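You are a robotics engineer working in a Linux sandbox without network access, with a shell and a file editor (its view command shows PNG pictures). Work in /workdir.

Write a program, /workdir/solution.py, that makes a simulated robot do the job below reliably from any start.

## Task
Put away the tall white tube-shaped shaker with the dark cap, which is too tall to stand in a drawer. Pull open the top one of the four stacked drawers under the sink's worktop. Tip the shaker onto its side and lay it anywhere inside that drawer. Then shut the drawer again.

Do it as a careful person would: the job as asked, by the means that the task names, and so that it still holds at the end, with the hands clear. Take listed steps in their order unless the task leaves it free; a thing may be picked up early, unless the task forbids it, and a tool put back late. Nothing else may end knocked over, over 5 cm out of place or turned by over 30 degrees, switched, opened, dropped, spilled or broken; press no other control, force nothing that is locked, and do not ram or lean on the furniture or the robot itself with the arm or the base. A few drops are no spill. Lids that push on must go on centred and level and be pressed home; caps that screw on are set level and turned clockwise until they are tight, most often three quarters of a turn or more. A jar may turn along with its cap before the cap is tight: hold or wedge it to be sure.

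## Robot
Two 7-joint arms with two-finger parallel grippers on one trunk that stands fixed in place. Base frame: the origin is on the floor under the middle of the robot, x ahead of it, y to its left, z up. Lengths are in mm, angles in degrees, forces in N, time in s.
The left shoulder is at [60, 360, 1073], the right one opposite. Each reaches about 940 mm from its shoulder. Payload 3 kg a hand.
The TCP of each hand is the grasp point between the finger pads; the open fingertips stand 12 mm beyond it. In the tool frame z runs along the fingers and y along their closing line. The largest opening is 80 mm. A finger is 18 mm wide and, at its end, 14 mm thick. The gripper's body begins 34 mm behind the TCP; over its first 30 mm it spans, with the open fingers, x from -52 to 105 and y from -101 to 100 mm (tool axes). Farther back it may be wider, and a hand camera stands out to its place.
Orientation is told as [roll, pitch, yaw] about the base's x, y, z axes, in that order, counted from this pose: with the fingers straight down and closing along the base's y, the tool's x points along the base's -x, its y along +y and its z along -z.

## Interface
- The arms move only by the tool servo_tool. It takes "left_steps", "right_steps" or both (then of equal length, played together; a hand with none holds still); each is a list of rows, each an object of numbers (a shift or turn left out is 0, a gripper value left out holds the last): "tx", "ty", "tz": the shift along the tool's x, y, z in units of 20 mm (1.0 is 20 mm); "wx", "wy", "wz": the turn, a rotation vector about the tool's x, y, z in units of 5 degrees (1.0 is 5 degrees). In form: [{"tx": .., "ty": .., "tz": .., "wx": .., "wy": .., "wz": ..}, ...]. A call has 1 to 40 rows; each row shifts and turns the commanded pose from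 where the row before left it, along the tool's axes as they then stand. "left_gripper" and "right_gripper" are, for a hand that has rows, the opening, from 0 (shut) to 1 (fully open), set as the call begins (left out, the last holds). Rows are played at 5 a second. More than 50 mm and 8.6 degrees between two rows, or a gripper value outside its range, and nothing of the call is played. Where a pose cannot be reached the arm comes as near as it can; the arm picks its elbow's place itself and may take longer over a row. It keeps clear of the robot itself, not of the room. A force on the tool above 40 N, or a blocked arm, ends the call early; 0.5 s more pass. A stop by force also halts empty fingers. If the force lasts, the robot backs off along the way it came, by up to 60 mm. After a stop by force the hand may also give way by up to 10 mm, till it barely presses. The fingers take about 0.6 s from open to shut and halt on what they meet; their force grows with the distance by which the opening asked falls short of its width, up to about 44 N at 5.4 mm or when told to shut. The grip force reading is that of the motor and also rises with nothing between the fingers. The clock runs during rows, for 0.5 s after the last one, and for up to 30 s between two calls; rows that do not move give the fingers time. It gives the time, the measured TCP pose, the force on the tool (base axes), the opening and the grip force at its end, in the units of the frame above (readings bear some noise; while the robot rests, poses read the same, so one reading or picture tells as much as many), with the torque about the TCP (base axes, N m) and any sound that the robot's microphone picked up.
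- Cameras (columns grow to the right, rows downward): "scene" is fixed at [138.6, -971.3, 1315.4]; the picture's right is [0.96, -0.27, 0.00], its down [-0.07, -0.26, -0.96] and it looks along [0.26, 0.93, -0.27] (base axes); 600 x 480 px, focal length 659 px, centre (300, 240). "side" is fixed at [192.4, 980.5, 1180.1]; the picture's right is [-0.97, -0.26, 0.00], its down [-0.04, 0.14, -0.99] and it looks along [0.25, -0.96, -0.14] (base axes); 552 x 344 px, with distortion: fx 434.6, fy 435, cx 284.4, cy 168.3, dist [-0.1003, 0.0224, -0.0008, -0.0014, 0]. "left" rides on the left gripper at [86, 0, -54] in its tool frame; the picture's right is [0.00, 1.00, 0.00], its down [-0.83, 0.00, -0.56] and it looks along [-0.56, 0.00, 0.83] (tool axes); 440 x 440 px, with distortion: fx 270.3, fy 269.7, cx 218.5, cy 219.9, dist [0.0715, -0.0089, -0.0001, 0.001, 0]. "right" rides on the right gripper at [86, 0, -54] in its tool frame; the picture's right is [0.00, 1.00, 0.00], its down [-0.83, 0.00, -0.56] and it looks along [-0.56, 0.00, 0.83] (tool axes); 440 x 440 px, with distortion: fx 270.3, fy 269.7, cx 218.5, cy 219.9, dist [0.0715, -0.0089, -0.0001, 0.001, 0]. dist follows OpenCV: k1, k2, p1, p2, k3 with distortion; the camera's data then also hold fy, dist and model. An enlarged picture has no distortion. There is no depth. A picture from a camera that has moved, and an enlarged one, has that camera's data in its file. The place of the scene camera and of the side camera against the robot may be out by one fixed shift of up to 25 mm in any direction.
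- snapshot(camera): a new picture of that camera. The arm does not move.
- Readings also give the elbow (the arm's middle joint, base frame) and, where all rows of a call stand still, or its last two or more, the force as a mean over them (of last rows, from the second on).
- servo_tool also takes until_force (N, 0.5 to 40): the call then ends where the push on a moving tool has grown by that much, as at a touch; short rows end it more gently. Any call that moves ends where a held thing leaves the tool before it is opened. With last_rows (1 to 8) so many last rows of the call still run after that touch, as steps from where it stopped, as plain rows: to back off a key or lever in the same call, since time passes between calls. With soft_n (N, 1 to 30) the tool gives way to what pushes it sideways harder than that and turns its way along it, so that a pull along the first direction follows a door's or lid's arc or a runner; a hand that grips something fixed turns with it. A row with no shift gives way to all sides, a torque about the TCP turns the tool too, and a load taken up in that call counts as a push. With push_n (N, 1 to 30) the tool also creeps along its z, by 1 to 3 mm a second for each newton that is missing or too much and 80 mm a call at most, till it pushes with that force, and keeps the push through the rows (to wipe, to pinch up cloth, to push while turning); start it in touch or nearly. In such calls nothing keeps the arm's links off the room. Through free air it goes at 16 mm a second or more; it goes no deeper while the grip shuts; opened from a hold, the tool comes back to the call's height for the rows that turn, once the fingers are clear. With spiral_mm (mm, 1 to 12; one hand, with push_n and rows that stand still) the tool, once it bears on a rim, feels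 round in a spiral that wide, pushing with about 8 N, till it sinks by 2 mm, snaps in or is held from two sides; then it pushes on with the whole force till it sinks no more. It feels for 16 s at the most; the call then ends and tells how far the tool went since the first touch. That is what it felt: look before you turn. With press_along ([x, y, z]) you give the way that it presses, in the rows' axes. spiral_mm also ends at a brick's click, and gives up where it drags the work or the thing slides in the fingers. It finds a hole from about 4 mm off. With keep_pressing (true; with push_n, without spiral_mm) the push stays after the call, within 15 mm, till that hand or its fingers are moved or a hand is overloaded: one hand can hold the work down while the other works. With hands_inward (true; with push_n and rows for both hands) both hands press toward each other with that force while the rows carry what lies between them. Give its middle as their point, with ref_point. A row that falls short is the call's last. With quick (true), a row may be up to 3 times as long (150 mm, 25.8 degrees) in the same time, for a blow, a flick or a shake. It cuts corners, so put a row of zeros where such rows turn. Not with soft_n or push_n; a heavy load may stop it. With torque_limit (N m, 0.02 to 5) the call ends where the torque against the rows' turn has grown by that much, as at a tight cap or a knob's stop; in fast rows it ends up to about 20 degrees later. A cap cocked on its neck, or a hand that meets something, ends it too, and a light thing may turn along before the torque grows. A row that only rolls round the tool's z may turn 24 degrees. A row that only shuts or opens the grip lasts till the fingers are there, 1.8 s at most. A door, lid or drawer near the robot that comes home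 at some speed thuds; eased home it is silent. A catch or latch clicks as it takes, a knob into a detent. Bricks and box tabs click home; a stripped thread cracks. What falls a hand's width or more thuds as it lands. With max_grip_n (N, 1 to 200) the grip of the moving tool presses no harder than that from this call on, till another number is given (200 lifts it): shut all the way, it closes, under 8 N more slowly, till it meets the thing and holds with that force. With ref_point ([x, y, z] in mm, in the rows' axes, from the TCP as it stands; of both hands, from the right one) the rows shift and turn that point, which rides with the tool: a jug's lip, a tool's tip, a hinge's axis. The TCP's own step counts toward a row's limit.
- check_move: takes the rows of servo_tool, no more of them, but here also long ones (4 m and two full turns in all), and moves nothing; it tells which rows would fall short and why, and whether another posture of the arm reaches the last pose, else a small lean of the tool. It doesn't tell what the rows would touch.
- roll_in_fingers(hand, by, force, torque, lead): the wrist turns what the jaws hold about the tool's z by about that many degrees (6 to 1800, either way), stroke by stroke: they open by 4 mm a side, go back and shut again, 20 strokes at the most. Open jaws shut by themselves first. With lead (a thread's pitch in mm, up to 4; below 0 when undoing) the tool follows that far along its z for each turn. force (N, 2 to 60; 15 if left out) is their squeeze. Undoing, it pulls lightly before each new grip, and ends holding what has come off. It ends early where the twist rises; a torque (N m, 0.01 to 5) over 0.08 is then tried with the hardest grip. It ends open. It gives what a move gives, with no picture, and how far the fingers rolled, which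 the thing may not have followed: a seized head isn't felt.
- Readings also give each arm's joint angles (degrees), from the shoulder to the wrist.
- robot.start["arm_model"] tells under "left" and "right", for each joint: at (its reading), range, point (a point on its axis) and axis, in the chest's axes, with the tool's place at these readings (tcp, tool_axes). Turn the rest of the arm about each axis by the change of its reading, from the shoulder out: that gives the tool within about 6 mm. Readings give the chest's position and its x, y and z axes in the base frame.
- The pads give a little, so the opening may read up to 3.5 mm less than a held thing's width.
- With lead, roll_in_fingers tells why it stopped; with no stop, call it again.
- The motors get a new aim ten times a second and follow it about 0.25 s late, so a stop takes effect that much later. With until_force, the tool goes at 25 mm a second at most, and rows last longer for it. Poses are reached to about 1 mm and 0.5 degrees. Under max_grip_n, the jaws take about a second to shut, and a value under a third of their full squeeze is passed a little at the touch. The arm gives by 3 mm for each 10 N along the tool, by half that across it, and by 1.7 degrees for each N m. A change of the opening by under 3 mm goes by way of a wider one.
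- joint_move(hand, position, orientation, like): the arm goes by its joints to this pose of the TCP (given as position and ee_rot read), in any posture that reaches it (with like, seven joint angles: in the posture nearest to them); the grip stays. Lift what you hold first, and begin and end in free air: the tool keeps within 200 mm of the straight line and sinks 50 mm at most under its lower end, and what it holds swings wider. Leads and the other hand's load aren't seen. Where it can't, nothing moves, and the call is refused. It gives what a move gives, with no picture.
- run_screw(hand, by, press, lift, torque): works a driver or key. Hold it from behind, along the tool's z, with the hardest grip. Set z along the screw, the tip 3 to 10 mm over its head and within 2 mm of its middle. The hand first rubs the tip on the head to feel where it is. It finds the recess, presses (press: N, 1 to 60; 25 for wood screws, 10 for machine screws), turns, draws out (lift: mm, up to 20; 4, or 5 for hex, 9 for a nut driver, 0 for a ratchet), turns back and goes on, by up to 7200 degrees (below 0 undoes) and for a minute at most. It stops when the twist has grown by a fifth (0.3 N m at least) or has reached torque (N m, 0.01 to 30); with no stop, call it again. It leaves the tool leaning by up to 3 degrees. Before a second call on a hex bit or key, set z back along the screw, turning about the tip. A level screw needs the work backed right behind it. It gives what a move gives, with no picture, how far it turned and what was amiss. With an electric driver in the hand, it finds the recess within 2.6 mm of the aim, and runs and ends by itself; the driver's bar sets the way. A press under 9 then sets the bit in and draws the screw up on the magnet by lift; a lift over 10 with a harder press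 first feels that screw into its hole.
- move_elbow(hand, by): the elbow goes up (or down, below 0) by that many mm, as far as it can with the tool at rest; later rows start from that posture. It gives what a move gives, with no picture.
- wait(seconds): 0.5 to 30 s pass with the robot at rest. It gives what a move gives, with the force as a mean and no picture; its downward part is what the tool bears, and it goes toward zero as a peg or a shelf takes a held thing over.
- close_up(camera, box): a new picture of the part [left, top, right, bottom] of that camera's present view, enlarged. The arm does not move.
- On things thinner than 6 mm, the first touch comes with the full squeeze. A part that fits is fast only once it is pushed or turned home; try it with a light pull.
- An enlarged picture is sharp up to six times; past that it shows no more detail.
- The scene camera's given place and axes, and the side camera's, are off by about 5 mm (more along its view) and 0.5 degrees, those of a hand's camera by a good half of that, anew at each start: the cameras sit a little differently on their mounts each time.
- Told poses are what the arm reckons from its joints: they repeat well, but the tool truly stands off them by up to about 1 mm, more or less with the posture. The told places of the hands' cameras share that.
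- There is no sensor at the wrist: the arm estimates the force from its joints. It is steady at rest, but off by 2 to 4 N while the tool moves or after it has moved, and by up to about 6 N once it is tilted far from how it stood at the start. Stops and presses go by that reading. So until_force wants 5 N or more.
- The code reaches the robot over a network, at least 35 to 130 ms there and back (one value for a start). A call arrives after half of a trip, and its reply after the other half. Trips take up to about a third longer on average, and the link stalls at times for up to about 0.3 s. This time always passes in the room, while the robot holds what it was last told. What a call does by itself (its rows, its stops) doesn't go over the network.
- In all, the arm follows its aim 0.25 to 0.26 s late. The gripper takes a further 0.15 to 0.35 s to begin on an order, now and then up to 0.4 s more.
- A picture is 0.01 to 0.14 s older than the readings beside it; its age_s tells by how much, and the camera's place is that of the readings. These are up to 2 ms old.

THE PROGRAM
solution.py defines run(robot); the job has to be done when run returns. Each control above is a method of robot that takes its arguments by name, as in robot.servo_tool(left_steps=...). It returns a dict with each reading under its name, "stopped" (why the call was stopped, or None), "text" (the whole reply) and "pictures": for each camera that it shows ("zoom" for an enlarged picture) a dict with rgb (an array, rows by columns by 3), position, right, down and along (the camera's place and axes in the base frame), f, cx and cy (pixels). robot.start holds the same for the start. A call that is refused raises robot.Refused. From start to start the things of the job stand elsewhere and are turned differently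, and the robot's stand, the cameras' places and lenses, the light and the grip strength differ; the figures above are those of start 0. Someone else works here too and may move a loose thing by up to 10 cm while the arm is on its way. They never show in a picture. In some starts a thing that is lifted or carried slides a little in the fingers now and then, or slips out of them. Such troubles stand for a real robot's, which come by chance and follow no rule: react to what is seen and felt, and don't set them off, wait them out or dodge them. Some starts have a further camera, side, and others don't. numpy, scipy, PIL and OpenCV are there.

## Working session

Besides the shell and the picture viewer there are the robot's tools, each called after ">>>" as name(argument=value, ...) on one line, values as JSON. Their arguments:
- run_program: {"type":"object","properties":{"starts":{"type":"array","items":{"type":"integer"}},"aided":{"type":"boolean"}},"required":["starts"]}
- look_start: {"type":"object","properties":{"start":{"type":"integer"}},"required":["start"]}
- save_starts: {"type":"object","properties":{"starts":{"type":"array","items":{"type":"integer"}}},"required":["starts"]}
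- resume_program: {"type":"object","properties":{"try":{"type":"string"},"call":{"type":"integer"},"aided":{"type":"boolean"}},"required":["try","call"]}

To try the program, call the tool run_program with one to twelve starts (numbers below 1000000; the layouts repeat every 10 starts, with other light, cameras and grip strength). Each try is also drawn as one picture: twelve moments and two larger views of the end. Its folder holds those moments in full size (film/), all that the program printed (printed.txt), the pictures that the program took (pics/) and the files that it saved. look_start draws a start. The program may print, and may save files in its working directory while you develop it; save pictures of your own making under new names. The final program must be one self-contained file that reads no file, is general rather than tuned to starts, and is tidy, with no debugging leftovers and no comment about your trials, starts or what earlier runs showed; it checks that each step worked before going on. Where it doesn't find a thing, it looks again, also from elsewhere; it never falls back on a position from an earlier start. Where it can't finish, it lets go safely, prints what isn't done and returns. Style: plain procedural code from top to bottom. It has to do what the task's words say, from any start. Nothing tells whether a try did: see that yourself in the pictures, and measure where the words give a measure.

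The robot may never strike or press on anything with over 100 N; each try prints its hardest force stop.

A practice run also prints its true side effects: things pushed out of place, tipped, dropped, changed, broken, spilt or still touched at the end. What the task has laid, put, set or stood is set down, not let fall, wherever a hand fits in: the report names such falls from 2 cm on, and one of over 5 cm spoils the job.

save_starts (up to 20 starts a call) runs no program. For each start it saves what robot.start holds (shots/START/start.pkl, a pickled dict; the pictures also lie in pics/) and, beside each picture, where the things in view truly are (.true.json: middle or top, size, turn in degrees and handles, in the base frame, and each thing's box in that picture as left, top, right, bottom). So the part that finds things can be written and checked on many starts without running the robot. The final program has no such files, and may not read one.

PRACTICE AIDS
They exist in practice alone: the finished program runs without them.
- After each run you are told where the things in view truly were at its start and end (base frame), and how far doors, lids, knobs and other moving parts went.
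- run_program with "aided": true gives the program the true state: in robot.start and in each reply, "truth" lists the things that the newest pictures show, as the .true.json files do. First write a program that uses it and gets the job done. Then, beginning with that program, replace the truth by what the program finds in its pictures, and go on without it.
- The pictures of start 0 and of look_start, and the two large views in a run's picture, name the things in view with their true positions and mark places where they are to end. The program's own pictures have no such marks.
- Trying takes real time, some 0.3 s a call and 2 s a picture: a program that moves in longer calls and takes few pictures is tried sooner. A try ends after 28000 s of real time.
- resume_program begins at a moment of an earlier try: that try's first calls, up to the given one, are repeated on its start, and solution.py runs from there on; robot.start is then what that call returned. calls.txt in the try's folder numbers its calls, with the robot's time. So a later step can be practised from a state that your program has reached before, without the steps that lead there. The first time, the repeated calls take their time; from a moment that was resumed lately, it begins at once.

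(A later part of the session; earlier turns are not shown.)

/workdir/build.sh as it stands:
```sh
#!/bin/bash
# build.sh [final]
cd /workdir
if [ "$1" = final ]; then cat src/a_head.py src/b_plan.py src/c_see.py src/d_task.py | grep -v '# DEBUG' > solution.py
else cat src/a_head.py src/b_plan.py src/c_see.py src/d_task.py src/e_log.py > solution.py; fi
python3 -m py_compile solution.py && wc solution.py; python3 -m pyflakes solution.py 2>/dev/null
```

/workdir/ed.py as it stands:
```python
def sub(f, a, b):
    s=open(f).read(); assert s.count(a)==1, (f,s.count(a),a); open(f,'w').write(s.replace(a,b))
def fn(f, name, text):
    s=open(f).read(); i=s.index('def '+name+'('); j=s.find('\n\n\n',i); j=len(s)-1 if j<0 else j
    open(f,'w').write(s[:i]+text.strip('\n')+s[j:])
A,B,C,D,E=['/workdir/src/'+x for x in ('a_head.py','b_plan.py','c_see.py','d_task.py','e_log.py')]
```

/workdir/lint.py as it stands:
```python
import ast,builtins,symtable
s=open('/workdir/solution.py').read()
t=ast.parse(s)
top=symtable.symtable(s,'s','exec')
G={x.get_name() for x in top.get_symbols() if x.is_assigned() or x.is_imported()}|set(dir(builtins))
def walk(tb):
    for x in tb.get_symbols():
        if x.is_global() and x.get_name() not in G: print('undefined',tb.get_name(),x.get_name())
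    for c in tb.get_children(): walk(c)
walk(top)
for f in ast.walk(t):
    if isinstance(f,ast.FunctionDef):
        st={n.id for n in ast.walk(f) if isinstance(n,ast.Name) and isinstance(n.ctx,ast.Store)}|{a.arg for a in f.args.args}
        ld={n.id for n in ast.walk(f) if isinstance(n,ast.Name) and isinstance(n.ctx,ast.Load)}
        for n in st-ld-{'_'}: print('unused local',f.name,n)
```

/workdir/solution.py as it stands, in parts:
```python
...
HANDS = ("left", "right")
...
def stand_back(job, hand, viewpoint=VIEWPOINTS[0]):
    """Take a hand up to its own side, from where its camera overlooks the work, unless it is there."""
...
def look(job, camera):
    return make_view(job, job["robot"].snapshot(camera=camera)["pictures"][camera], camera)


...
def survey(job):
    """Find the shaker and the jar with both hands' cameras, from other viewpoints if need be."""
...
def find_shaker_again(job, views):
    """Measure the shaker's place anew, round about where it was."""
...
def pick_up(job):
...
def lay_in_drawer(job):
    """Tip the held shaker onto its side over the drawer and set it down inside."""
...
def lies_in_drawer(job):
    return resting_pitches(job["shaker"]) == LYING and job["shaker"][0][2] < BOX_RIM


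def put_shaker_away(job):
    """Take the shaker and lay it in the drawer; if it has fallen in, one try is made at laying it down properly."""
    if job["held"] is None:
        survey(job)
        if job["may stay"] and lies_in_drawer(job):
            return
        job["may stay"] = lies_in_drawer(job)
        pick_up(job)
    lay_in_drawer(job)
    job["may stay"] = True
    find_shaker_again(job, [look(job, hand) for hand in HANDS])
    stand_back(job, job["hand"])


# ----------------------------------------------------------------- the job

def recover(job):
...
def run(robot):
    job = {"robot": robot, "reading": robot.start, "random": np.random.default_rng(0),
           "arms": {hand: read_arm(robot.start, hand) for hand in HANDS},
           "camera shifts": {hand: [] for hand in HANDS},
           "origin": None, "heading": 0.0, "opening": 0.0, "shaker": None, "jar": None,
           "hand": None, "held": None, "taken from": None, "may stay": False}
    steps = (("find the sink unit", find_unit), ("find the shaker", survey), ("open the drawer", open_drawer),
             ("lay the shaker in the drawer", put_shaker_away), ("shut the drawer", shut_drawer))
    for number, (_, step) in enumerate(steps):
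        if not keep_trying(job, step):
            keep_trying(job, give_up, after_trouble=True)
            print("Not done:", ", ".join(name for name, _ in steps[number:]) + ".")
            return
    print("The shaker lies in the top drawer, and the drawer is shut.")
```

>>> run_program(starts=[190,191,192,193,194,205,196,197,198,199], aided=true)

```text
start 190: the program ran to its end; ended at 280 s after 161 calls; force stops 0; side effects: none; picture: runs/028_start190/film.png
truly, at the start (base frame, mm): top sink unit drawer middle [825.0, -29.0, 778.0], slid to 0.0 (shut 0.0, open 475.0); garlic powder shaker middle [731.0, 117.0, 994.0], turned 116.0 degrees; garlic shaker flip lid middle [732.0, 118.0, 1084.0], turned to -0.0 degrees (shut 0.0, open 135.0); garlic shaker cap middle [731.0, 117.0, 1071.0], turned 116.0 degrees; lid middle [800.0, -43.0, 993.0], turned 90.0 degrees; mustard jar middle [800.0, -43.0, 953.0], turned 90.0 degrees
truly, at the end (base frame, mm): top sink unit drawer middle [825.0, -29.0, 778.0], slid to 0.1 (shut 0.0, open 475.0); garlic powder shaker middle [764.0, -28.0, 786.0], turned 60.0 degrees
truly, parts that move: top sink unit drawer slides from 0 (shut) to 475 (open) mm: 0 at the start, 0 to 300 on the way, 0.1 at the end; garlic shaker flip lid turns from 0 (shut) to 135 (open) degrees: -0 at the start, -0 to -0 on the way, 0 at the end; second sink unit drawer slides from 0 (shut) to 475 (open) mm: 0 at the start, 0 to 0 on the way, 0 at the end; third sink unit drawer slides from 0 (shut) to 475 (open) mm: 0 at the start, 0 to 0 on the way, 0 at the end
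fault ('leg', 0.9) /workdir/runs/028_start190
Trouble: the shaker slipped out of the fingers.
The shaker lies in the top drawer, and the drawer is shut.

start 191: the program ran to its end; ended at 175 s after 102 calls; force stops 0; side effects: none; picture: runs/028_start191/film.png
truly, at the start (base frame, mm): top sink unit drawer middle [875.0, -178.0, 778.0], slid to 0.0 (shut 0.0, open 475.0); garlic powder shaker middle [906.0, 27.0, 994.0], turned 41.0 degrees; garlic shaker flip lid middle [907.0, 26.0, 1084.0], turned to -0.0 degrees (shut 0.0, open 135.0); garlic shaker cap middle [906.0, 27.0, 1071.0], turned 41.0 degrees
truly, at the end (base frame, mm): top sink unit drawer middle [875.0, -178.0, 778.0], slid to 0.0 (shut 0.0, open 475.0); garlic powder shaker middle [848.0, -74.0, 787.0], turned -90.0 degrees; lid middle [919.0, -280.0, 993.0], turned 90.0 degrees; mustard jar middle [919.0, -280.0, 953.0], turned 90.0 degrees; garlic shaker cap middle [771.0, -74.0, 788.0], turned -90.0 degrees; garlic shaker flip lid middle [758.0, -75.0, 787.0], turned to 0.0 degrees (shut 0.0, open 135.0)
truly, parts that move: top sink unit drawer slides from 0 (shut) to 475 (open) mm: 0 at the start, 0 to 299.9 on the way, 0 at the end; garlic shaker flip lid turns from 0 (shut) to 135 (open) degrees: -0 at the start, -0 to -0 on the way, 0 at the end; second sink unit drawer slides from 0 (shut) to 475 (open) mm: 0 at the start, 0 to 0 on the way, 0 at the end; third sink unit drawer slides from 0 (shut) to 475 (open) mm: 0 at the start, 0 to 0 on the way, 0 at the end; tap lever turns from 0 (shut) to 40 (open) degrees: -0 at the start, -0 to -0 on the way, -0 at the end; tap spout turns from 0 (shut) to 60 (open) degrees: 0 at the start, 0 to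 0 on the way, 0 at the end
fault ('moved', (40, -70)) /workdir/runs/028_start191
The shaker lies in the top drawer, and the drawer is shut.

start 192: the program ran to its end; ended at 242 s after 146 calls; force stops 0; side effects: none; picture: runs/028_start192/film.png
truly, at the start (base frame, mm): top sink unit drawer middle [851.0, 669.0, 778.0], slid to 0.0 (shut 0.0, open 475.0); garlic powder shaker middle [767.0, 503.0, 994.0], turned 32.0 degrees; garlic shaker flip lid middle [768.0, 502.0, 1084.0], turned to -0.0 degrees (shut 0.0, open 135.0); garlic shaker cap middle [767.0, 503.0, 1071.0], turned 32.0 degrees
truly, at the end (base frame, mm): top sink unit drawer middle [851.0, 669.0, 778.0], slid to 0.1 (shut 0.0, open 475.0); garlic powder shaker middle [891.0, 573.0, 786.0], turned 89.0 degrees
truly, parts that move: top sink unit drawer slides from 0 (shut) to 475 (open) mm: 0 at the start, 0 to 299.5 on the way, 0.1 at the end; garlic shaker flip lid turns from 0 (shut) to 135 (open) degrees: -0 at the start, -0 to -0 on the way, 0 at the end; second sink unit drawer slides from 0 (shut) to 475 (open) mm: 0 at the start, 0 to 0 on the way, 0 at the end; third sink unit drawer slides from 0 (shut) to 475 (open) mm: 0 at the start, 0 to 0 on the way, 0 at the end
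fault ('leg', 0.5) /workdir/runs/028_start192
Trouble: the shaker slipped out of the fingers.
The shaker lies in the top drawer, and the drawer is shut.

start 193: the program ran to its end; ended at 287 s after 174 calls; force stops 0; side effects: none; picture: runs/028_start193/film.png
truly, at the start (base frame, mm): top sink unit drawer middle [725.0, -129.0, 778.0], slid to 0.0 (shut 0.0, open 475.0); garlic powder shaker middle [856.0, 213.0, 994.0], turned 70.0 degrees; garlic shaker flip lid middle [857.0, 213.0, 1084.0], turned to -0.0 degrees (shut 0.0, open 135.0); garlic shaker cap middle [856.0, 213.0, 1071.0], turned 70.0 degrees; lid middle [888.0, -230.0, 993.0], turned 90.0 degrees; mustard jar middle [888.0, -230.0, 953.0], turned 90.0 degrees
truly, at the end (base frame, mm): top sink unit drawer middle [725.0, -129.0, 778.0], slid to 0.1 (shut 0.0, open 475.0); garlic powder shaker middle [663.0, -132.0, 786.0], turned 141.0 degrees
truly, parts that move: top sink unit drawer slides from 0 (shut) to 475 (open) mm: 0 at the start, 0 to 298.5 on the way, 0.1 at the end; garlic shaker flip lid turns from 0 (shut) to 135 (open) degrees: -0 at the start, -0 to -0 on the way, 0 at the end; second sink unit drawer slides from 0 (shut) to 475 (open) mm: 0 at the start, 0 to 0 on the way, 0 at the end; third sink unit drawer slides from 0 (shut) to 475 (open) mm: 0 at the start, 0 to 0 on the way, 0 at the end; tap spout turns from 0 (shut) to 60 (open) degrees: 0 at the start, 0 to 0 on the way, 0 at the end; tap lever turns from 0 (shut) to 40 (open) degrees: -0 at the start, -0 to -0 on the way, -0 at the end
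fault ('descent', 2) /workdir/runs/028_start193
Trouble: the shaker slipped out.
The shaker lies in the top drawer, and the drawer is shut.

start 194: the program ran to its end; ended at 280 s after 161 calls; force stops 0; side effects: none; picture: runs/028_start194/film.png
truly, at the start (base frame, mm): top sink unit drawer middle [775.0, -178.0, 778.0], slid to 0.0 (shut 0.0, open 475.0); garlic powder shaker middle [889.0, 70.0, 994.0], turned 36.0 degrees; garlic shaker flip lid middle [890.0, 69.0, 1084.0], turned to -0.0 degrees (shut 0.0, open 135.0); garlic shaker cap middle [889.0, 70.0, 1071.0], turned 36.0 degrees; lid middle [909.0, -280.0, 993.0], turned 90.0 degrees; mustard jar middle [909.0, -280.0, 953.0], turned 90.0 degrees
truly, at the end (base frame, mm): top sink unit drawer middle [775.0, -178.0, 778.0], slid to 0.0 (shut 0.0, open 475.0); garlic powder shaker middle [709.0, -281.0, 786.0], turned -49.0 degrees
truly, parts that move: top sink unit drawer slides from 0 (shut) to 475 (open) mm: 0 at the start, 0 to 298.9 on the way, 0 at the end; garlic shaker flip lid turns from 0 (shut) to 135 (open) degrees: -0 at the start, -0 to -0 on the way, 0 at the end; second sink unit drawer slides from 0 (shut) to 475 (open) mm: 0 at the start, 0 to 0 on the way, 0 at the end; third sink unit drawer slides from 0 (shut) to 475 (open) mm: 0 at the start, 0 to 0 on the way, 0 at the end
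fault ('leg', 0.7) /workdir/runs/028_start194
Trouble: the shaker slipped out of the fingers.
The shaker lies in the top drawer, and the drawer is shut.

start 205: the program ran to its end; ended at 160 s after 92 calls; force stops 0; side effects: none; picture: runs/028_start205/film.png
truly, at the start (base frame, mm): top sink unit drawer middle [851.0, 669.0, 778.0], slid to 0.0 (shut 0.0, open 475.0); garlic powder shaker middle [767.0, 795.0, 994.0], turned 78.0 degrees
truly, at the end (base frame, mm): top sink unit drawer middle [851.0, 669.0, 778.0], slid to 0.0 (shut 0.0, open 475.0); garlic powder shaker middle [817.0, 617.0, 786.0], turned 90.0 degrees
truly, parts that move: top sink unit drawer slides from 0 (shut) to 475 (open) mm: 0 at the start, 0 to 299 on the way, 0 at the end; garlic shaker flip lid turns from 0 (shut) to 135 (open) degrees: -0 at the start, -0 to -0 on the way, 0 at the end; second sink unit drawer slides from 0 (shut) to 475 (open) mm: 0 at the start, 0 to 0 on the way, 0 at the end; third sink unit drawer slides from 0 (shut) to 475 (open) mm: 0 at the start, 0 to 0 on the way, 0 at the end
fault ('moved', (40, -70)) /workdir/runs/028_start205
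The shaker lies in the top drawer, and the drawer is shut.

start 196: the program ran to its end; ended at 170 s after 91 calls; force stops 0; side effects: none; picture: runs/028_start196/film.png
truly, at the start (base frame, mm): top sink unit drawer middle [1075.0, -129.0, 778.0], slid to 0.0 (shut 0.0, open 475.0); garlic powder shaker middle [898.0, 24.0, 994.0], turned -22.0 degrees; garlic shaker flip lid middle [898.0, 23.0, 1084.0], turned to -0.0 degrees (shut 0.0, open 135.0); garlic shaker cap middle [898.0, 24.0, 1071.0], turned -22.0 degrees
truly, at the end (base frame, mm): top sink unit drawer middle [1075.0, -129.0, 778.0], slid to 0.1 (shut 0.0, open 475.0); garlic powder shaker middle [1059.0, -201.0, 786.0], turned -16.0 degrees
truly, parts that move: top sink unit drawer slides from 0 (shut) to 475 (open) mm: 0 at the start, 0 to 298.6 on the way, 0.1 at the end; garlic shaker flip lid turns from 0 (shut) to 135 (open) degrees: -0 at the start, -0 to -0 on the way, 0 at the end; second sink unit drawer slides from 0 (shut) to 475 (open) mm: 0 at the start, 0 to 0 on the way, 0 at the end; third sink unit drawer slides from 0 (shut) to 475 (open) mm: 0 at the start, 0 to 0 on the way, 0 at the end
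fault ('leg', 1.01) /workdir/runs/028_start196
Trouble: the shaker slipped out of the fingers.
Trouble: no clear way was found to the shaker.
The shaker lies in the top drawer, and the drawer is shut.

start 197: the program ran to its end; ended at 295 s after 168 calls; force stops 0; side effects: none; picture: runs/028_start197/film.png
truly, at the start (base frame, mm): top sink unit drawer middle [775.0, -178.0, 778.0], slid to 0.0 (shut 0.0, open 475.0); garlic powder shaker middle [755.0, 147.0, 994.0], turned 123.0 degrees; garlic shaker flip lid middle [756.0, 148.0, 1084.0], turned to -0.0 degrees (shut 0.0, open 135.0); garlic shaker cap middle [755.0, 147.0, 1071.0], turned 123.0 degrees; lid middle [750.0, -86.0, 993.0], turned 90.0 degrees; mustard jar middle [750.0, -86.0, 953.0], turned 90.0 degrees
truly, at the end (base frame, mm): top sink unit drawer middle [775.0, -178.0, 778.0], slid to 0.0 (shut 0.0, open 475.0); garlic powder shaker middle [708.0, -282.0, 787.0], turned 129.0 degrees
truly, parts that move: top sink unit drawer slides from 0 (shut) to 475 (open) mm: 0 at the start, 0 to 299.2 on the way, 0 at the end; garlic shaker flip lid turns from 0 (shut) to 135 (open) degrees: -0 at the start, -0 to -0 on the way, -0 at the end; second sink unit drawer slides from 0 (shut) to 475 (open) mm: 0 at the start, 0 to 0 on the way, 0 at the end; third sink unit drawer slides from 0 (shut) to 475 (open) mm: 0 at the start, 0 to 0 on the way, 0 at the end; tap lever turns from 0 (shut) to 40 (open) degrees: -0 at the start, -0 to -0 on the way, -0 at the end; tap spout turns from 0 (shut) to 60 (open) degrees: 0 at the start, 0 to 0 on the way, 0 at the end
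fault ('leg', 0.9) /workdir/runs/028_start197
Trouble: the shaker slipped out of the fingers.
The shaker lies in the top drawer, and the drawer is shut.

start 198: the program ran to its end; ended at 160 s after 96 calls; force stops 0; side effects: none; picture: runs/028_start198/film.png
truly, at the start (base frame, mm): top sink unit drawer middle [705.0, -250.0, 778.0], slid to 0.0 (shut 0.0, open 475.0); garlic powder shaker middle [834.0, -139.0, 994.0], turned -39.0 degrees; lid middle [715.0, -205.0, 993.0], turned 45.0 degrees; mustard jar middle [715.0, -205.0, 953.0], turned 45.0 degrees; garlic shaker flip lid middle [834.0, -140.0, 1084.0], turned to -0.0 degrees (shut 0.0, open 135.0); garlic shaker cap middle [834.0, -139.0, 1071.0], turned -39.0 degrees
truly, at the end (base frame, mm): top sink unit drawer middle [705.0, -250.0, 778.0], slid to 0.0 (shut 0.0, open 475.0); garlic powder shaker middle [759.0, -120.0, 786.0], turned 90.0 degrees
truly, parts that move: top sink unit drawer slides from 0 (shut) to 475 (open) mm: 0 at the start, 0 to 256.5 on the way, 0 at the end; garlic shaker flip lid turns from 0 (shut) to 135 (open) degrees: -0 at the start, -0 to -0 on the way, 0 at the end; second sink unit drawer slides from 0 (shut) to 475 (open) mm: 0 at the start, 0 to 0 on the way, 0 at the end; third sink unit drawer slides from 0 (shut) to 475 (open) mm: 0 at the start, 0 to 0 on the way, 0 at the end
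fault ('moved', (40, -70)) /workdir/runs/028_start198
The shaker lies in the top drawer, and the drawer is shut.

start 199: the program ran to its end; ended at 215 s after 118 calls; force stops 0; side effects: none; picture: runs/028_start199/film.png
truly, at the start (base frame, mm): top sink unit drawer middle [925.0, -128.0, 778.0], slid to 0.0 (shut 0.0, open 475.0); garlic powder shaker middle [898.0, 173.0, 994.0], turned -93.0 degrees; garlic shaker flip lid middle [897.0, 173.0, 1084.0], turned to -0.0 degrees (shut 0.0, open 135.0); lid middle [900.0, -193.0, 993.0], turned 90.0 degrees; garlic shaker cap middle [898.0, 173.0, 1071.0], turned -93.0 degrees; mustard jar middle [900.0, -193.0, 953.0], turned 90.0 degrees
truly, at the end (base frame, mm): top sink unit drawer middle [925.0, -128.0, 778.0], slid to 0.1 (shut 0.0, open 475.0); garlic powder shaker middle [868.0, -242.0, 786.0], turned -40.0 degrees
truly, parts that move: top sink unit drawer slides from 0 (shut) to 475 (open) mm: 0 at the start, 0 to 298.6 on the way, 0.1 at the end; garlic shaker flip lid turns from 0 (shut) to 135 (open) degrees: -0 at the start, -0 to -0 on the way, 0 at the end; second sink unit drawer slides from 0 (shut) to 475 (open) mm: 0 at the start, 0 to 0 on the way, 0 at the end; third sink unit drawer slides from 0 (shut) to 475 (open) mm: 0 at the start, 0 to 0 on the way, 0 at the end
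fault ('leg', 0.5) /workdir/runs/028_start199
Trouble: the shaker slipped out of the fingers.
The shaker lies in the top drawer, and the drawer is shut.
```

```bash
cd /workdir && ./build.sh final; python3 lint.py; awk 'length>120' solution.py
```

```text
 1189  7737 59549 solution.py
```

```bash
cd /workdir && python3 - <<'E'
from ed import *
fn(D,'put_shaker_away','''
def put_shaker_away(job):
    """Take the shaker and lay it in the drawer; if it has fallen in, one try is made at laying it down properly."""
    if job["held"] is None:
        survey(job)
        if job["in drawer"] and lies_in_drawer(job):
            if job["in drawer"] == "fallen":
                print("Not done: set the shaker down gently. It fell into the drawer and is left lying there.")
            return
        job["in drawer"] = "fallen" if lies_in_drawer(job) else None
        pick_up(job)
    lay_in_drawer(job)
    job["in drawer"] = "laid"
    find_shaker_again(job, [look(job, hand) for hand in HANDS])
    stand_back(job, job["hand"])
''')
sub(D,'"may stay": False','"in drawer": None')
E
./build.sh final; python3 lint.py; awk 'length>120' solution.py; grep -nE "DEBUG|truth|open\(|pickle|may stay|\blog_|[^.]\blog\(" solution.py; cp solution.py old/final3.py; diff old/final2.py solution.py; ls runs | sed 's/.*start//' | sort -nu | tr '\n' ' '; ls shots | sort -n | tr '\n' ' '
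```

```text
 1191  7763 59733 solution.py
34a35
> STANDING, LYING, LEANING = (90,), (0,), (-48, -28, 28, 48)  # pitches of a thing's axis
44a46
> SEAT = 3.5  # how far beyond the TCP the pads hold a round thing's axis
373c375
<     on_drawer = (u > BOX_FRONT + 20 - job["opening"]) & (np.abs(v) < BOX_HALF_WIDTH - 30)
---
>     on_drawer = (u > BOX_FRONT + 50 - job["opening"]) & (np.abs(v) < BOX_HALF_WIDTH - LENGTH / 2)
462c464,468
<     return abs(finger_gap(job, hand) - width) < 8 and job["reading"][hand + "_gripper_force"] > 8
---
>     """Whether the fingers press on something of this width; if they are on it but slack, they are read again."""
>     force = hand + "_gripper_force"
>     if abs(finger_gap(job, hand) - width) < 8 and job["reading"][force] <= 8:
>         order(job, "wait", seconds=1)
>     return abs(finger_gap(job, hand) - width) < 8 and job["reading"][force] > 8
577c583
<     moves = grid(*[np.linspace(-step, step, 7) for step in steps])
---
>     moves = grid(*[np.linspace(-step, step, 7 if step else 1) for step in steps])
714,715c720,721
< def search(job, views, zones, upright, floor, u, v):
<     """The best place, and its score, for a thing that stands or lies within spans of u and v."""
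---
> def search(job, views, zones, pitches, floor, u, v):
>     """The best place, and its score, for a thing that rests on a floor within spans of u and v."""
717,723c723,731
<         spot = from_unit(job, rows[:, 0], rows[:, 1], floor)
<         axis = np.tile(UP, (len(rows), 1)) if upright else turn(UP, rows[:, 2])[:, :, 0]
<         return (spot if upright else spot + RADIUS * UP - 130 * axis), axis
< 
<     options = [np.arange(*u, 8), np.arange(*v, 8)] + ([] if upright else [range(0, 360, 20)])
<     values, mark = best_fit(lambda rows, reach: thing_score(views, *places(rows), zones, reach),
<                             grid(*options), (7, 7, 12)[:len(options)], 7)
---
>         """A row is the (u, v) of a spot 130 mm up the thing's axis, and the heading and pitch of that axis."""
>         level, rise = np.cos(np.radians(rows[:, 3:])), np.sin(np.radians(rows[:, 3:]))
>         ahead = level * turn(UP, rows[:, 2])[:, :, 0]
>         foot_height = RADIUS * level - LENGTH * np.minimum(rise, 0)
>         return from_unit(job, rows[:, 0], rows[:, 1], floor) - 130 * ahead + foot_height * UP, ahead + rise * UP
> 
>     guesses = grid(np.arange(*u, 8), np.arange(*v, 8), [0] if pitches == STANDING else range(0, 360, 20), pitches)
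>     steps = (7, 7, 0 if pitches == STANDING else 12, 8 if pitches == LEANING else 0)
>     values, mark = best_fit(lambda rows, reach: thing_score(views, *places(rows), zones, reach), guesses, steps, 7)
727a736,753
> def resting_pitches(shaker):
>     rise = shaker[1][2]
>     return STANDING if rise > 0.95 else LYING if abs(rise) < 0.25 else LEANING
> 
> 
> def without_jar(job, view):
>     """The view with the jar, which looks somewhat like the shaker, and all behind it marked as unseen."""
>     if job["jar"] is None:
>         return view
>     rim = turn(UP, np.arange(0, 360, 30))[:, :, 0] * (JAR_RADIUS + 4)
>     projected = (np.vstack([rim, rim + (JAR_HEIGHT + 4) * UP]) + job["jar"] - view["eye"]) @ view["matrix"].T
>     limit = np.full_like(view["depth"], 1e5)
>     if projected[:, 2].min() > 1:
>         pixels = cv2.convexHull((projected[:, :2] / projected[:, 2:]).round().astype(np.int32))
>         cv2.fillConvexPoly(limit, pixels, np.linalg.norm(job["jar"] + JAR_HEIGHT * UP - view["eye"]) - JAR_RADIUS)
>     return {**view, "depth": np.minimum(view["depth"], limit)}
> 
> 
762c788
<     (foot, _), mark = search(job, views, JAR_ZONES, True, WORKTOP, *WORKTOP_SPANS)
---
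>     (foot, _), mark = search(job, views, JAR_ZONES, STANDING, WORKTOP, *WORKTOP_SPANS)
769,770c795,798
<     """Where the shaker stands or lies, on the worktop or in the open drawer, or None."""
<     floors = [(WORKTOP, *WORKTOP_SPANS)]
---
>     """Where the shaker is, on the worktop or in the open drawer, or None."""
>     views, worktop = [without_jar(job, view) for view in views], (WORKTOP, *WORKTOP_SPANS)
>     drawer = BOX_FLOOR, (BOX_FRONT - 20 - job["opening"], 120), (-BOX_HALF_WIDTH - 20, BOX_HALF_WIDTH + 20)
>     ways = [(STANDING, worktop, 0), (LYING, worktop, 0)]
772c800
<         floors.append((BOX_FLOOR, (BOX_FRONT + 20 - job["opening"], 120), (20 - BOX_HALF_WIDTH, BOX_HALF_WIDTH - 20)))
---
>         ways += [(STANDING, drawer, 0), (LYING, drawer, 0), (LEANING, drawer, 0.15)]
774,780c802,807
<     for upright in (True, False):
<         for floor in floors:
<             place, mark = search(job, views, SHAKER_ZONES, upright, *floor)
<             if mark > best_mark:
<                 best, best_mark = place, mark
<             if best_mark > 0.75:
<                 return best
---
>     for pitches, floor, doubt in ways:
>         place, mark = search(job, views, SHAKER_ZONES, pitches, *floor)
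>         if mark - doubt > best_mark:
>             best, best_mark = place, mark
>         if best_mark > 0.75:
>             break
802d828
<     upright = job["shaker"][1][2] > 0.7
804,805c830,831
<     floor = WORKTOP if z > WORKTOP else BOX_FLOOR
<     place, mark = search(job, views, SHAKER_ZONES, upright, floor, (u - 140, u + 140), (v - 140, v + 140))
---
>     floor, pitches = WORKTOP if z > WORKTOP else BOX_FLOOR, resting_pitches(job["shaker"])
>     place, mark = search(job, views, SHAKER_ZONES, pitches, floor, (u - 140, u + 140), (v - 140, v + 140))
818,819c844,845
<     before = np.array([-foot @ axis, foot @ np.cross(axis, [0, 1, 0]), 0])
<     doubt = (0.001, 0.03, 0.03) if (rotation @ axis)[2] > 0.7 else (0.001, 0.005, 0.006)
---
>     before = np.array([-foot @ axis, SEAT, 0])
>     doubt = (0.001, 0, 0.03 if (rotation @ axis)[2] > 0.7 else 0.012)
827,828c853,858
<         feet, axes = np.array(places(rows)) @ rotation.T
<         edges = sum(weight * zone_score(view, position + feet, axes, zone, reach)
---
>         feet, axes = places(rows)
>         along = np.minimum(((CAMERA_PLACE - feet) * axes).sum(1, keepdims=True), LENGTH - RADIUS)
>         in_camera = np.linalg.norm(feet + along * axes - CAMERA_PLACE, axis=1) < RADIUS + 5
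>         unlikely = np.abs(rows - before) @ doubt + 0.02 * (rows[:, 1] - SEAT) ** 2 + 2 * in_camera
>         feet, axes = position + feet @ rotation.T, axes @ rotation.T
>         edges = sum(weight * zone_score(view, feet, axes, zone, reach)
830,831c860
<         unlikely = np.abs(rows - before) @ doubt + 0.03 * np.maximum(1 - rows[:, 1], 0)
<         return edges + 1.5 * shading_score(views[0], position + feet, axes) - unlikely
---
>         return edges + 1.5 * shading_score(views[0], feet, axes) - unlikely
833c862
<     values, _ = best_fit(score, grid(range(50, 161, 4), range(-1, 18, 3), range(-48, 49, 4)), (3, 3, 3), 3)
---
>     values, _ = best_fit(score, grid(range(50, 161, 4), range(1, 8, 2), range(-48, 49, 3)), (3, 3, 3), 3)
947a977,988
> def grips(shaker, leans):
>     """Tool poses round the shaker that keep the gripper's body off it, and how much each is disliked."""
>     foot, axis = shaker
>     around, lean, height = combinations(range(0, 360, 10), leans, GRIP_HEIGHT + np.array([-10, 0, 15, 30]))
>     ahead = turn(axis, around) @ across(axis)[0]
>     rotation = triples(axis, np.cross(ahead, axis), ahead) @ turn([0, 1, 0], -lean)  # the camera faces the cap
>     position = foot + height[:, None] * axis - 2 * ahead
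>     body, balls = hand_balls(), shaker_balls(foot, axis)
>     clear = distance_between(place_balls(body, position, rotation), body[:, 3], balls[:, :3], balls[:, 3]) > LEAST_ROOM
>     return position[clear], rotation[clear], (np.abs(height - GRIP_HEIGHT) + np.abs(lean))[clear] / 3
> 
> 
950,951c991
<     foot, axis = job["shaker"]
<     carried, laying_cost = hand_balls(80), {}
---
>     carried, laying_cost, upright = hand_balls(80), {}, job["shaker"][1][2]
955,960c995,997
<     back, above = np.array([(110, 150 * axis[2]), (110, 50 * axis[2]), (110, 0), (50, 0), (0, 0), (0, LIFT)]).T
<     for leans in ((0, 6, 12), (-45, -30, -15, 20, 30, 45)):
<         around, lean, height = combinations(range(0, 360, 10), leans, GRIP_HEIGHT + np.array([-10, 0, 15, 30]))
<         ahead = turn(axis, around) @ across(axis)[0]
<         rotation = triples(axis, np.cross(ahead, axis), ahead) @ turn([0, 1, 0], -lean)  # the camera faces the cap
<         position = foot + height[:, None] * axis - 2 * ahead
---
>     back, above = np.array([(110, 150 * upright), (110, 50 * upright), (110, 0), (50, 0), (0, 0), (0, LIFT)]).T
>     for leans in ((0, 6, 12), (-22, -12, 20, 30)):
>         position, rotation, bias = grips(job["shaker"], leans)
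962d998
<         bias = (np.abs(height - GRIP_HEIGHT) + np.abs(lean)) / 3
983c1019
<         if glide(job, hand, [(place, rotation)], step=12):
---
>         if glide(job, hand, [(place, rotation)], step=8, until_force=12):
1087c1123
<     return job["shaker"] is not None and job["shaker"][1][2] < 0.7 and job["shaker"][0][2] < BOX_RIM
---
>     return resting_pitches(job["shaker"]) == LYING and job["shaker"][0][2] < BOX_RIM
1090a1127
>     """Take the shaker and lay it in the drawer; if it has fallen in, one try is made at laying it down properly."""
1093c1130,1132
<         if job["laid"] and lies_in_drawer(job):
---
>         if job["in drawer"] and lies_in_drawer(job):
>             if job["in drawer"] == "fallen":
>                 print("Not done: set the shaker down gently. It fell into the drawer and is left lying there.")
1094a1134
>         job["in drawer"] = "fallen" if lies_in_drawer(job) else None
1097c1137
<     job["laid"] = True
---
>     job["in drawer"] = "laid"
1143c1183
<            "hand": None, "held": None, "taken from": None, "laid": False}
---
>            "hand": None, "held": None, "taken from": None, "in drawer": None}
0 1 2 3 4 5 6 7 8 9 10 11 12 13 14 15 16 17 18 19 20 28 30 31 32 33 34 35 36 37 38 39 40 41 42 43 44 45 46 47 48 49 57 58 66 67 68 69 70 71 72 73 74 75 76 80 81 82 83 84 85 86 87 88 89 100 101 102 103 104 105 106 107 108 109 113 114 117 118 123 127 133 138 143 148 153 158 165 168 173 178 180 181 182 183 184 185 186 187 188 189 190 191 192 193 194 195 196 197 198 199 200 205 311 422 533 644 755 866 977 1088 1199 1238 4563 20483 731558 0 1 2 3 4 5 6 7 8 9 10 11 12 13 14 15 16 17 18 19 
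```

>>> run_program(starts=[3010,4121,5232,6343,7454,8565,9676,10787,11898,12909,445568,902213], aided=false)

```text
start 3010: the program ran to its end; ended at 225 s after 129 calls; force stops 0; side effects: none; picture: runs/029_start3010/film.png
truly, at the start (base frame, mm): top sink unit drawer middle [825.0, -29.0, 778.0], slid to 0.0 (shut 0.0, open 475.0); garlic powder shaker middle [731.0, 117.0, 994.0], turned 116.0 degrees; garlic shaker flip lid middle [732.0, 118.0, 1084.0], turned to -0.0 degrees (shut 0.0, open 135.0); garlic shaker cap middle [731.0, 117.0, 1071.0], turned 116.0 degrees; lid middle [800.0, -43.0, 993.0], turned 90.0 degrees; mustard jar middle [800.0, -43.0, 953.0], turned 90.0 degrees
truly, at the end (base frame, mm): top sink unit drawer middle [825.0, -29.0, 778.0], slid to 0.1 (shut 0.0, open 475.0); garlic powder shaker middle [759.0, -34.0, 787.0], turned -140.0 degrees
truly, parts that move: top sink unit drawer slides from 0 (shut) to 475 (open) mm: 0 at the start, 0 to 299.2 on the way, 0.1 at the end; garlic shaker flip lid turns from 0 (shut) to 135 (open) degrees: -0 at the start, -0 to -0 on the way, -0 at the end; second sink unit drawer slides from 0 (shut) to 475 (open) mm: 0 at the start, 0 to 0 on the way, 0 at the end; third sink unit drawer slides from 0 (shut) to 475 (open) mm: 0 at the start, 0 to 0 on the way, 0 at the end
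The shaker lies in the top drawer, and the drawer is shut.

start 4121: the program ran to its end; ended at 199 s after 115 calls; force stops 0; side effects: none; picture: runs/029_start4121/film.png
truly, at the start (base frame, mm): top sink unit drawer middle [875.0, -179.0, 778.0], slid to 0.0 (shut 0.0, open 475.0); garlic powder shaker middle [906.0, 27.0, 994.0], turned 41.0 degrees; garlic shaker flip lid middle [907.0, 26.0, 1084.0], turned to -0.0 degrees (shut 0.0, open 135.0); garlic shaker cap middle [906.0, 27.0, 1071.0], turned 41.0 degrees
truly, at the end (base frame, mm): top sink unit drawer middle [875.0, -179.0, 778.0], slid to 0.0 (shut 0.0, open 475.0); garlic powder shaker middle [816.0, -287.0, 786.0], turned 141.0 degrees
truly, parts that move: top sink unit drawer slides from 0 (shut) to 475 (open) mm: 0 at the start, 0 to 298.6 on the way, 0 at the end; garlic shaker flip lid turns from 0 (shut) to 135 (open) degrees: -0 at the start, -0 to -0 on the way, -0 at the end; second sink unit drawer slides from 0 (shut) to 475 (open) mm: 0 at the start, 0 to 0 on the way, 0 at the end; third sink unit drawer slides from 0 (shut) to 475 (open) mm: 0 at the start, 0 to 0 on the way, 0 at the end; tap lever turns from 0 (shut) to 40 (open) degrees: -0 at the start, -0 to -0 on the way, -0 at the end
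The shaker lies in the top drawer, and the drawer is shut.

start 5232: the program ran to its end; ended at 139 s after 81 calls; force stops 0; side effects: none; picture: runs/029_start5232/film.png
truly, at the start (base frame, mm): top sink unit drawer middle [851.0, 669.0, 778.0], slid to 0.0 (shut 0.0, open 475.0); garlic powder shaker middle [767.0, 503.0, 994.0], turned 32.0 degrees; garlic shaker flip lid middle [768.0, 502.0, 1084.0], turned to -0.0 degrees (shut 0.0, open 135.0); garlic shaker cap middle [767.0, 503.0, 1071.0], turned 32.0 degrees
truly, at the end (base frame, mm): top sink unit drawer middle [851.0, 669.0, 778.0], slid to 0.0 (shut 0.0, open 475.0); garlic powder shaker middle [810.0, 615.0, 786.0], turned 89.0 degrees
truly, parts that move: top sink unit drawer slides from 0 (shut) to 475 (open) mm: 0 at the start, 0 to 298.5 on the way, 0 at the end; garlic shaker flip lid turns from 0 (shut) to 135 (open) degrees: -0 at the start, -0 to -0 on the way, 0 at the end; second sink unit drawer slides from 0 (shut) to 475 (open) mm: 0 at the start, 0 to 0 on the way, 0 at the end; third sink unit drawer slides from 0 (shut) to 475 (open) mm: 0 at the start, 0 to 0 on the way, 0 at the end
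The shaker lies in the top drawer, and the drawer is shut.

start 6343: the program ran to its end; ended at 223 s after 134 calls; force stops 0; side effects: none; picture: runs/029_start6343/film.png
truly, at the start (base frame, mm): top sink unit drawer middle [725.0, -128.0, 778.0], slid to 0.0 (shut 0.0, open 475.0); garlic powder shaker middle [856.0, 213.0, 994.0], turned 70.0 degrees; garlic shaker flip lid middle [857.0, 213.0, 1084.0], turned to -0.0 degrees (shut 0.0, open 135.0); garlic shaker cap middle [856.0, 213.0, 1071.0], turned 70.0 degrees; lid middle [888.0, -230.0, 993.0], turned 90.0 degrees; mustard jar middle [888.0, -230.0, 953.0], turned 90.0 degrees
truly, at the end (base frame, mm): top sink unit drawer middle [725.0, -128.0, 778.0], slid to 0.0 (shut 0.0, open 475.0)
truly, parts that move: top sink unit drawer slides from 0 (shut) to 475 (open) mm: 0 at the start, 0 to 299.1 on the way, 0 at the end; garlic shaker flip lid turns from 0 (shut) to 135 (open) degrees: -0 at the start, -0 to -0 on the way, 0 at the end; second sink unit drawer slides from 0 (shut) to 475 (open) mm: 0 at the start, 0 to 0 on the way, 0 at the end; third sink unit drawer slides from 0 (shut) to 475 (open) mm: 0 at the start, 0 to 0 on the way, 0 at the end; tap spout turns from 0 (shut) to 60 (open) degrees: 0 at the start, 0 to 0 on the way, 0 at the end; tap lever turns from 0 (shut) to 40 (open) degrees: -0 at the start, -0 to -0 on the way, -0 at the end
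The shaker lies in the top drawer, and the drawer is shut.

start 7454: the program ran to its end; ended at 221 s after 128 calls; force stops 0; side effects: none; picture: runs/029_start7454/film.png
truly, at the start (base frame, mm): top sink unit drawer middle [775.0, -179.0, 778.0], slid to 0.0 (shut 0.0, open 475.0); garlic powder shaker middle [889.0, 70.0, 994.0], turned 36.0 degrees; garlic shaker flip lid middle [890.0, 69.0, 1084.0], turned to -0.0 degrees (shut 0.0, open 135.0); garlic shaker cap middle [889.0, 70.0, 1071.0], turned 36.0 degrees; lid middle [909.0, -280.0, 993.0], turned 90.0 degrees; mustard jar middle [909.0, -280.0, 953.0], turned 90.0 degrees
truly, at the end (base frame, mm): top sink unit drawer middle [775.0, -179.0, 778.0], slid to 0.0 (shut 0.0, open 475.0); garlic powder shaker middle [713.0, -284.0, 786.0], turned 141.0 degrees
truly, parts that move: top sink unit drawer slides from 0 (shut) to 475 (open) mm: 0 at the start, 0 to 299.4 on the way, 0 at the end; garlic shaker flip lid turns from 0 (shut) to 135 (open) degrees: -0 at the start, -0 to -0 on the way, 0 at the end; second sink unit drawer slides from 0 (shut) to 475 (open) mm: 0 at the start, 0 to 0 on the way, 0 at the end; third sink unit drawer slides from 0 (shut) to 475 (open) mm: 0 at the start, 0 to 0 on the way, 0 at the end
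The shaker lies in the top drawer, and the drawer is shut.

start 8565: the program ran to its end; ended at 144 s after 82 calls; force stops 0; side effects: none; picture: runs/029_start8565/film.png
truly, at the start (base frame, mm): top sink unit drawer middle [851.0, 669.0, 778.0], slid to 0.0 (shut 0.0, open 475.0); garlic powder shaker middle [767.0, 795.0, 994.0], turned 78.0 degrees
truly, at the end (base frame, mm): top sink unit drawer middle [851.0, 669.0, 778.0], slid to 0.0 (shut 0.0, open 475.0); garlic powder shaker middle [812.0, 610.0, 786.0], turned 89.0 degrees
truly, parts that move: top sink unit drawer slides from 0 (shut) to 475 (open) mm: 0 at the start, 0 to 298.2 on the way, 0 at the end; garlic shaker flip lid turns from 0 (shut) to 135 (open) degrees: -0 at the start, -0 to -0 on the way, 0 at the end; second sink unit drawer slides from 0 (shut) to 475 (open) mm: 0 at the start, 0 to 0 on the way, 0 at the end; third sink unit drawer slides from 0 (shut) to 475 (open) mm: 0 at the start, 0 to 0 on the way, 0 at the end
The shaker lies in the top drawer, and the drawer is shut.

start 9676: the program ran to its end; ended at 159 s after 89 calls; force stops 0; side effects: none; picture: runs/029_start9676/film.png
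truly, at the start (base frame, mm): top sink unit drawer middle [1075.0, -128.0, 778.0], slid to 0.0 (shut 0.0, open 475.0); garlic powder shaker middle [898.0, 24.0, 994.0], turned -22.0 degrees; garlic shaker flip lid middle [898.0, 23.0, 1084.0], turned to -0.0 degrees (shut 0.0, open 135.0); garlic shaker cap middle [898.0, 24.0, 1071.0], turned -22.0 degrees
truly, at the end (base frame, mm): top sink unit drawer middle [1075.0, -128.0, 778.0], slid to 0.0 (shut 0.0, open 475.0); garlic powder shaker middle [1018.0, -82.0, 786.0], turned -49.0 degrees
truly, parts that move: top sink unit drawer slides from 0 (shut) to 475 (open) mm: 0 at the start, 0 to 298.3 on the way, 0 at the end; garlic shaker flip lid turns from 0 (shut) to 135 (open) degrees: -0 at the start, -0 to -0 on the way, 0 at the end; second sink unit drawer slides from 0 (shut) to 475 (open) mm: 0 at the start, 0 to 0 on the way, 0 at the end; third sink unit drawer slides from 0 (shut) to 475 (open) mm: 0 at the start, 0 to 0 on the way, 0 at the end
The shaker lies in the top drawer, and the drawer is shut.

start 10787: the program ran to its end; ended at 245 s after 142 calls; force stops 0; side effects: none; picture: runs/029_start10787/film.png
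truly, at the start (base frame, mm): top sink unit drawer middle [775.0, -178.0, 778.0], slid to 0.0 (shut 0.0, open 475.0); garlic powder shaker middle [755.0, 147.0, 994.0], turned 123.0 degrees; garlic shaker flip lid middle [756.0, 148.0, 1084.0], turned to -0.0 degrees (shut 0.0, open 135.0); garlic shaker cap middle [755.0, 147.0, 1071.0], turned 123.0 degrees; lid middle [750.0, -86.0, 993.0], turned 90.0 degrees; mustard jar middle [750.0, -86.0, 953.0], turned 90.0 degrees
truly, at the end (base frame, mm): top sink unit drawer middle [775.0, -178.0, 778.0], slid to 0.0 (shut 0.0, open 475.0); garlic powder shaker middle [717.0, -188.0, 787.0], turned 140.0 degrees
truly, parts that move: top sink unit drawer slides from 0 (shut) to 475 (open) mm: 0 at the start, 0 to 300.5 on the way, 0 at the end; garlic shaker flip lid turns from 0 (shut) to 135 (open) degrees: -0 at the start, -0 to -0 on the way, 0 at the end; second sink unit drawer slides from 0 (shut) to 475 (open) mm: 0 at the start, 0 to 0 on the way, 0 at the end; third sink unit drawer slides from 0 (shut) to 475 (open) mm: 0 at the start, 0 to 0 on the way, 0 at the end
The shaker lies in the top drawer, and the drawer is shut.

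start 11898: the program ran to its end; ended at 148 s after 84 calls; force stops 0; side effects: none; picture: runs/029_start11898/film.png
truly, at the start (base frame, mm): top sink unit drawer middle [705.0, -250.0, 778.0], slid to 0.0 (shut 0.0, open 475.0); garlic powder shaker middle [834.0, -139.0, 994.0], turned -39.0 degrees; lid middle [715.0, -205.0, 993.0], turned 45.0 degrees; mustard jar middle [715.0, -205.0, 953.0], turned 45.0 degrees; garlic shaker flip lid middle [834.0, -140.0, 1084.0], turned to -0.0 degrees (shut 0.0, open 135.0); garlic shaker cap middle [834.0, -139.0, 1071.0], turned -39.0 degrees
truly, at the end (base frame, mm): top sink unit drawer middle [705.0, -250.0, 778.0], slid to 0.2 (shut 0.0, open 475.0); garlic powder shaker middle [758.0, -124.0, 786.0], turned 90.0 degrees
truly, parts that move: top sink unit drawer slides from 0 (shut) to 475 (open) mm: 0 at the start, 0 to 255.4 on the way, 0.2 at the end; garlic shaker flip lid turns from 0 (shut) to 135 (open) degrees: -0 at the start, -0 to -0 on the way, 0 at the end; second sink unit drawer slides from 0 (shut) to 475 (open) mm: 0 at the start, 0 to 0 on the way, 0 at the end; third sink unit drawer slides from 0 (shut) to 475 (open) mm: 0 at the start, 0 to 0 on the way, 0 at the end
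The shaker lies in the top drawer, and the drawer is shut.

start 12909: the program ran to its end; ended at 158 s after 87 calls; force stops 0; side effects: none; picture: runs/029_start12909/film.png
truly, at the start (base frame, mm): top sink unit drawer middle [925.0, -129.0, 778.0], slid to 0.0 (shut 0.0, open 475.0); garlic powder shaker middle [898.0, 173.0, 994.0], turned -93.0 degrees; garlic shaker flip lid middle [897.0, 173.0, 1084.0], turned to -0.0 degrees (shut 0.0, open 135.0); garlic shaker cap middle [898.0, 173.0, 1071.0], turned -93.0 degrees; lid middle [900.0, -193.0, 993.0], turned 90.0 degrees; mustard jar middle [900.0, -193.0, 953.0], turned 90.0 degrees
truly, at the end (base frame, mm): top sink unit drawer middle [925.0, -129.0, 778.0], slid to 0.1 (shut 0.0, open 475.0); garlic powder shaker middle [861.0, -127.0, 786.0], turned -40.0 degrees
truly, parts that move: top sink unit drawer slides from 0 (shut) to 475 (open) mm: 0 at the start, 0 to 299.8 on the way, 0.1 at the end; garlic shaker flip lid turns from 0 (shut) to 135 (open) degrees: -0 at the start, -0 to -0 on the way, 0 at the end; second sink unit drawer slides from 0 (shut) to 475 (open) mm: 0 at the start, 0 to 0 on the way, 0 at the end; third sink unit drawer slides from 0 (shut) to 475 (open) mm: 0 at the start, 0 to 0 on the way, 0 at the end
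The shaker lies in the top drawer, and the drawer is shut.

start 445568: the program ran to its end; ended at 155 s after 93 calls; force stops 0; side effects: none; picture: runs/029_start445568/film.png
truly, at the start (base frame, mm): top sink unit drawer middle [705.0, -250.0, 778.0], slid to 0.0 (shut 0.0, open 475.0); garlic powder shaker middle [834.0, -139.0, 994.0], turned -39.0 degrees; lid middle [715.0, -205.0, 993.0], turned 45.0 degrees; mustard jar middle [715.0, -205.0, 953.0], turned 45.0 degrees; garlic shaker flip lid middle [834.0, -140.0, 1084.0], turned to -0.0 degrees (shut 0.0, open 135.0); garlic shaker cap middle [834.0, -139.0, 1071.0], turned -39.0 degrees
truly, at the end (base frame, mm): top sink unit drawer middle [705.0, -250.0, 778.0], slid to 0.0 (shut 0.0, open 475.0); garlic powder shaker middle [760.0, -136.0, 786.0], turned 90.0 degrees
truly, parts that move: top sink unit drawer slides from 0 (shut) to 475 (open) mm: 0 at the start, 0 to 255.2 on the way, 0 at the end; garlic shaker flip lid turns from 0 (shut) to 135 (open) degrees: -0 at the start, -0 to -0 on the way, 0 at the end; second sink unit drawer slides from 0 (shut) to 475 (open) mm: 0 at the start, 0 to 0 on the way, 0 at the end; third sink unit drawer slides from 0 (shut) to 475 (open) mm: 0 at the start, 0 to 0 on the way, 0 at the end
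The shaker lies in the top drawer, and the drawer is shut.

start 902213: the program ran to its end; ended at 221 s after 129 calls; force stops 0; side effects: none; picture: runs/029_start902213/film.png
truly, at the start (base frame, mm): top sink unit drawer middle [725.0, -128.0, 778.0], slid to 0.0 (shut 0.0, open 475.0); garlic powder shaker middle [856.0, 213.0, 994.0], turned 70.0 degrees; garlic shaker flip lid middle [857.0, 213.0, 1084.0], turned to -0.0 degrees (shut 0.0, open 135.0); garlic shaker cap middle [856.0, 213.0, 1071.0], turned 70.0 degrees; lid middle [888.0, -230.0, 993.0], turned 90.0 degrees
truly, at the end (base frame, mm): top sink unit drawer middle [725.0, -128.0, 778.0], slid to 0.2 (shut 0.0, open 475.0); garlic powder shaker middle [651.0, -221.0, 786.0], turned 140.0 degrees
truly, parts that move: top sink unit drawer slides from 0 (shut) to 475 (open) mm: 0 at the start, 0 to 298.8 on the way, 0.2 at the end; garlic shaker flip lid turns from 0 (shut) to 135 (open) degrees: -0 at the start, -0 to -0 on the way, 0 at the end; second sink unit drawer slides from 0 (shut) to 475 (open) mm: 0 at the start, 0 to 0 on the way, 0 at the end; third sink unit drawer slides from 0 (shut) to 475 (open) mm: 0 at the start, 0 to 0 on the way, 0 at the end; tap spout turns from 0 (shut) to 60 (open) degrees: 0 at the start, 0 to 0 on the way, 0 at the end; tap lever turns from 0 (shut) to 40 (open) degrees: -0 at the start, -0 to -0 on the way, -0 at the end
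The shaker lies in the top drawer, and the drawer is shut.
```

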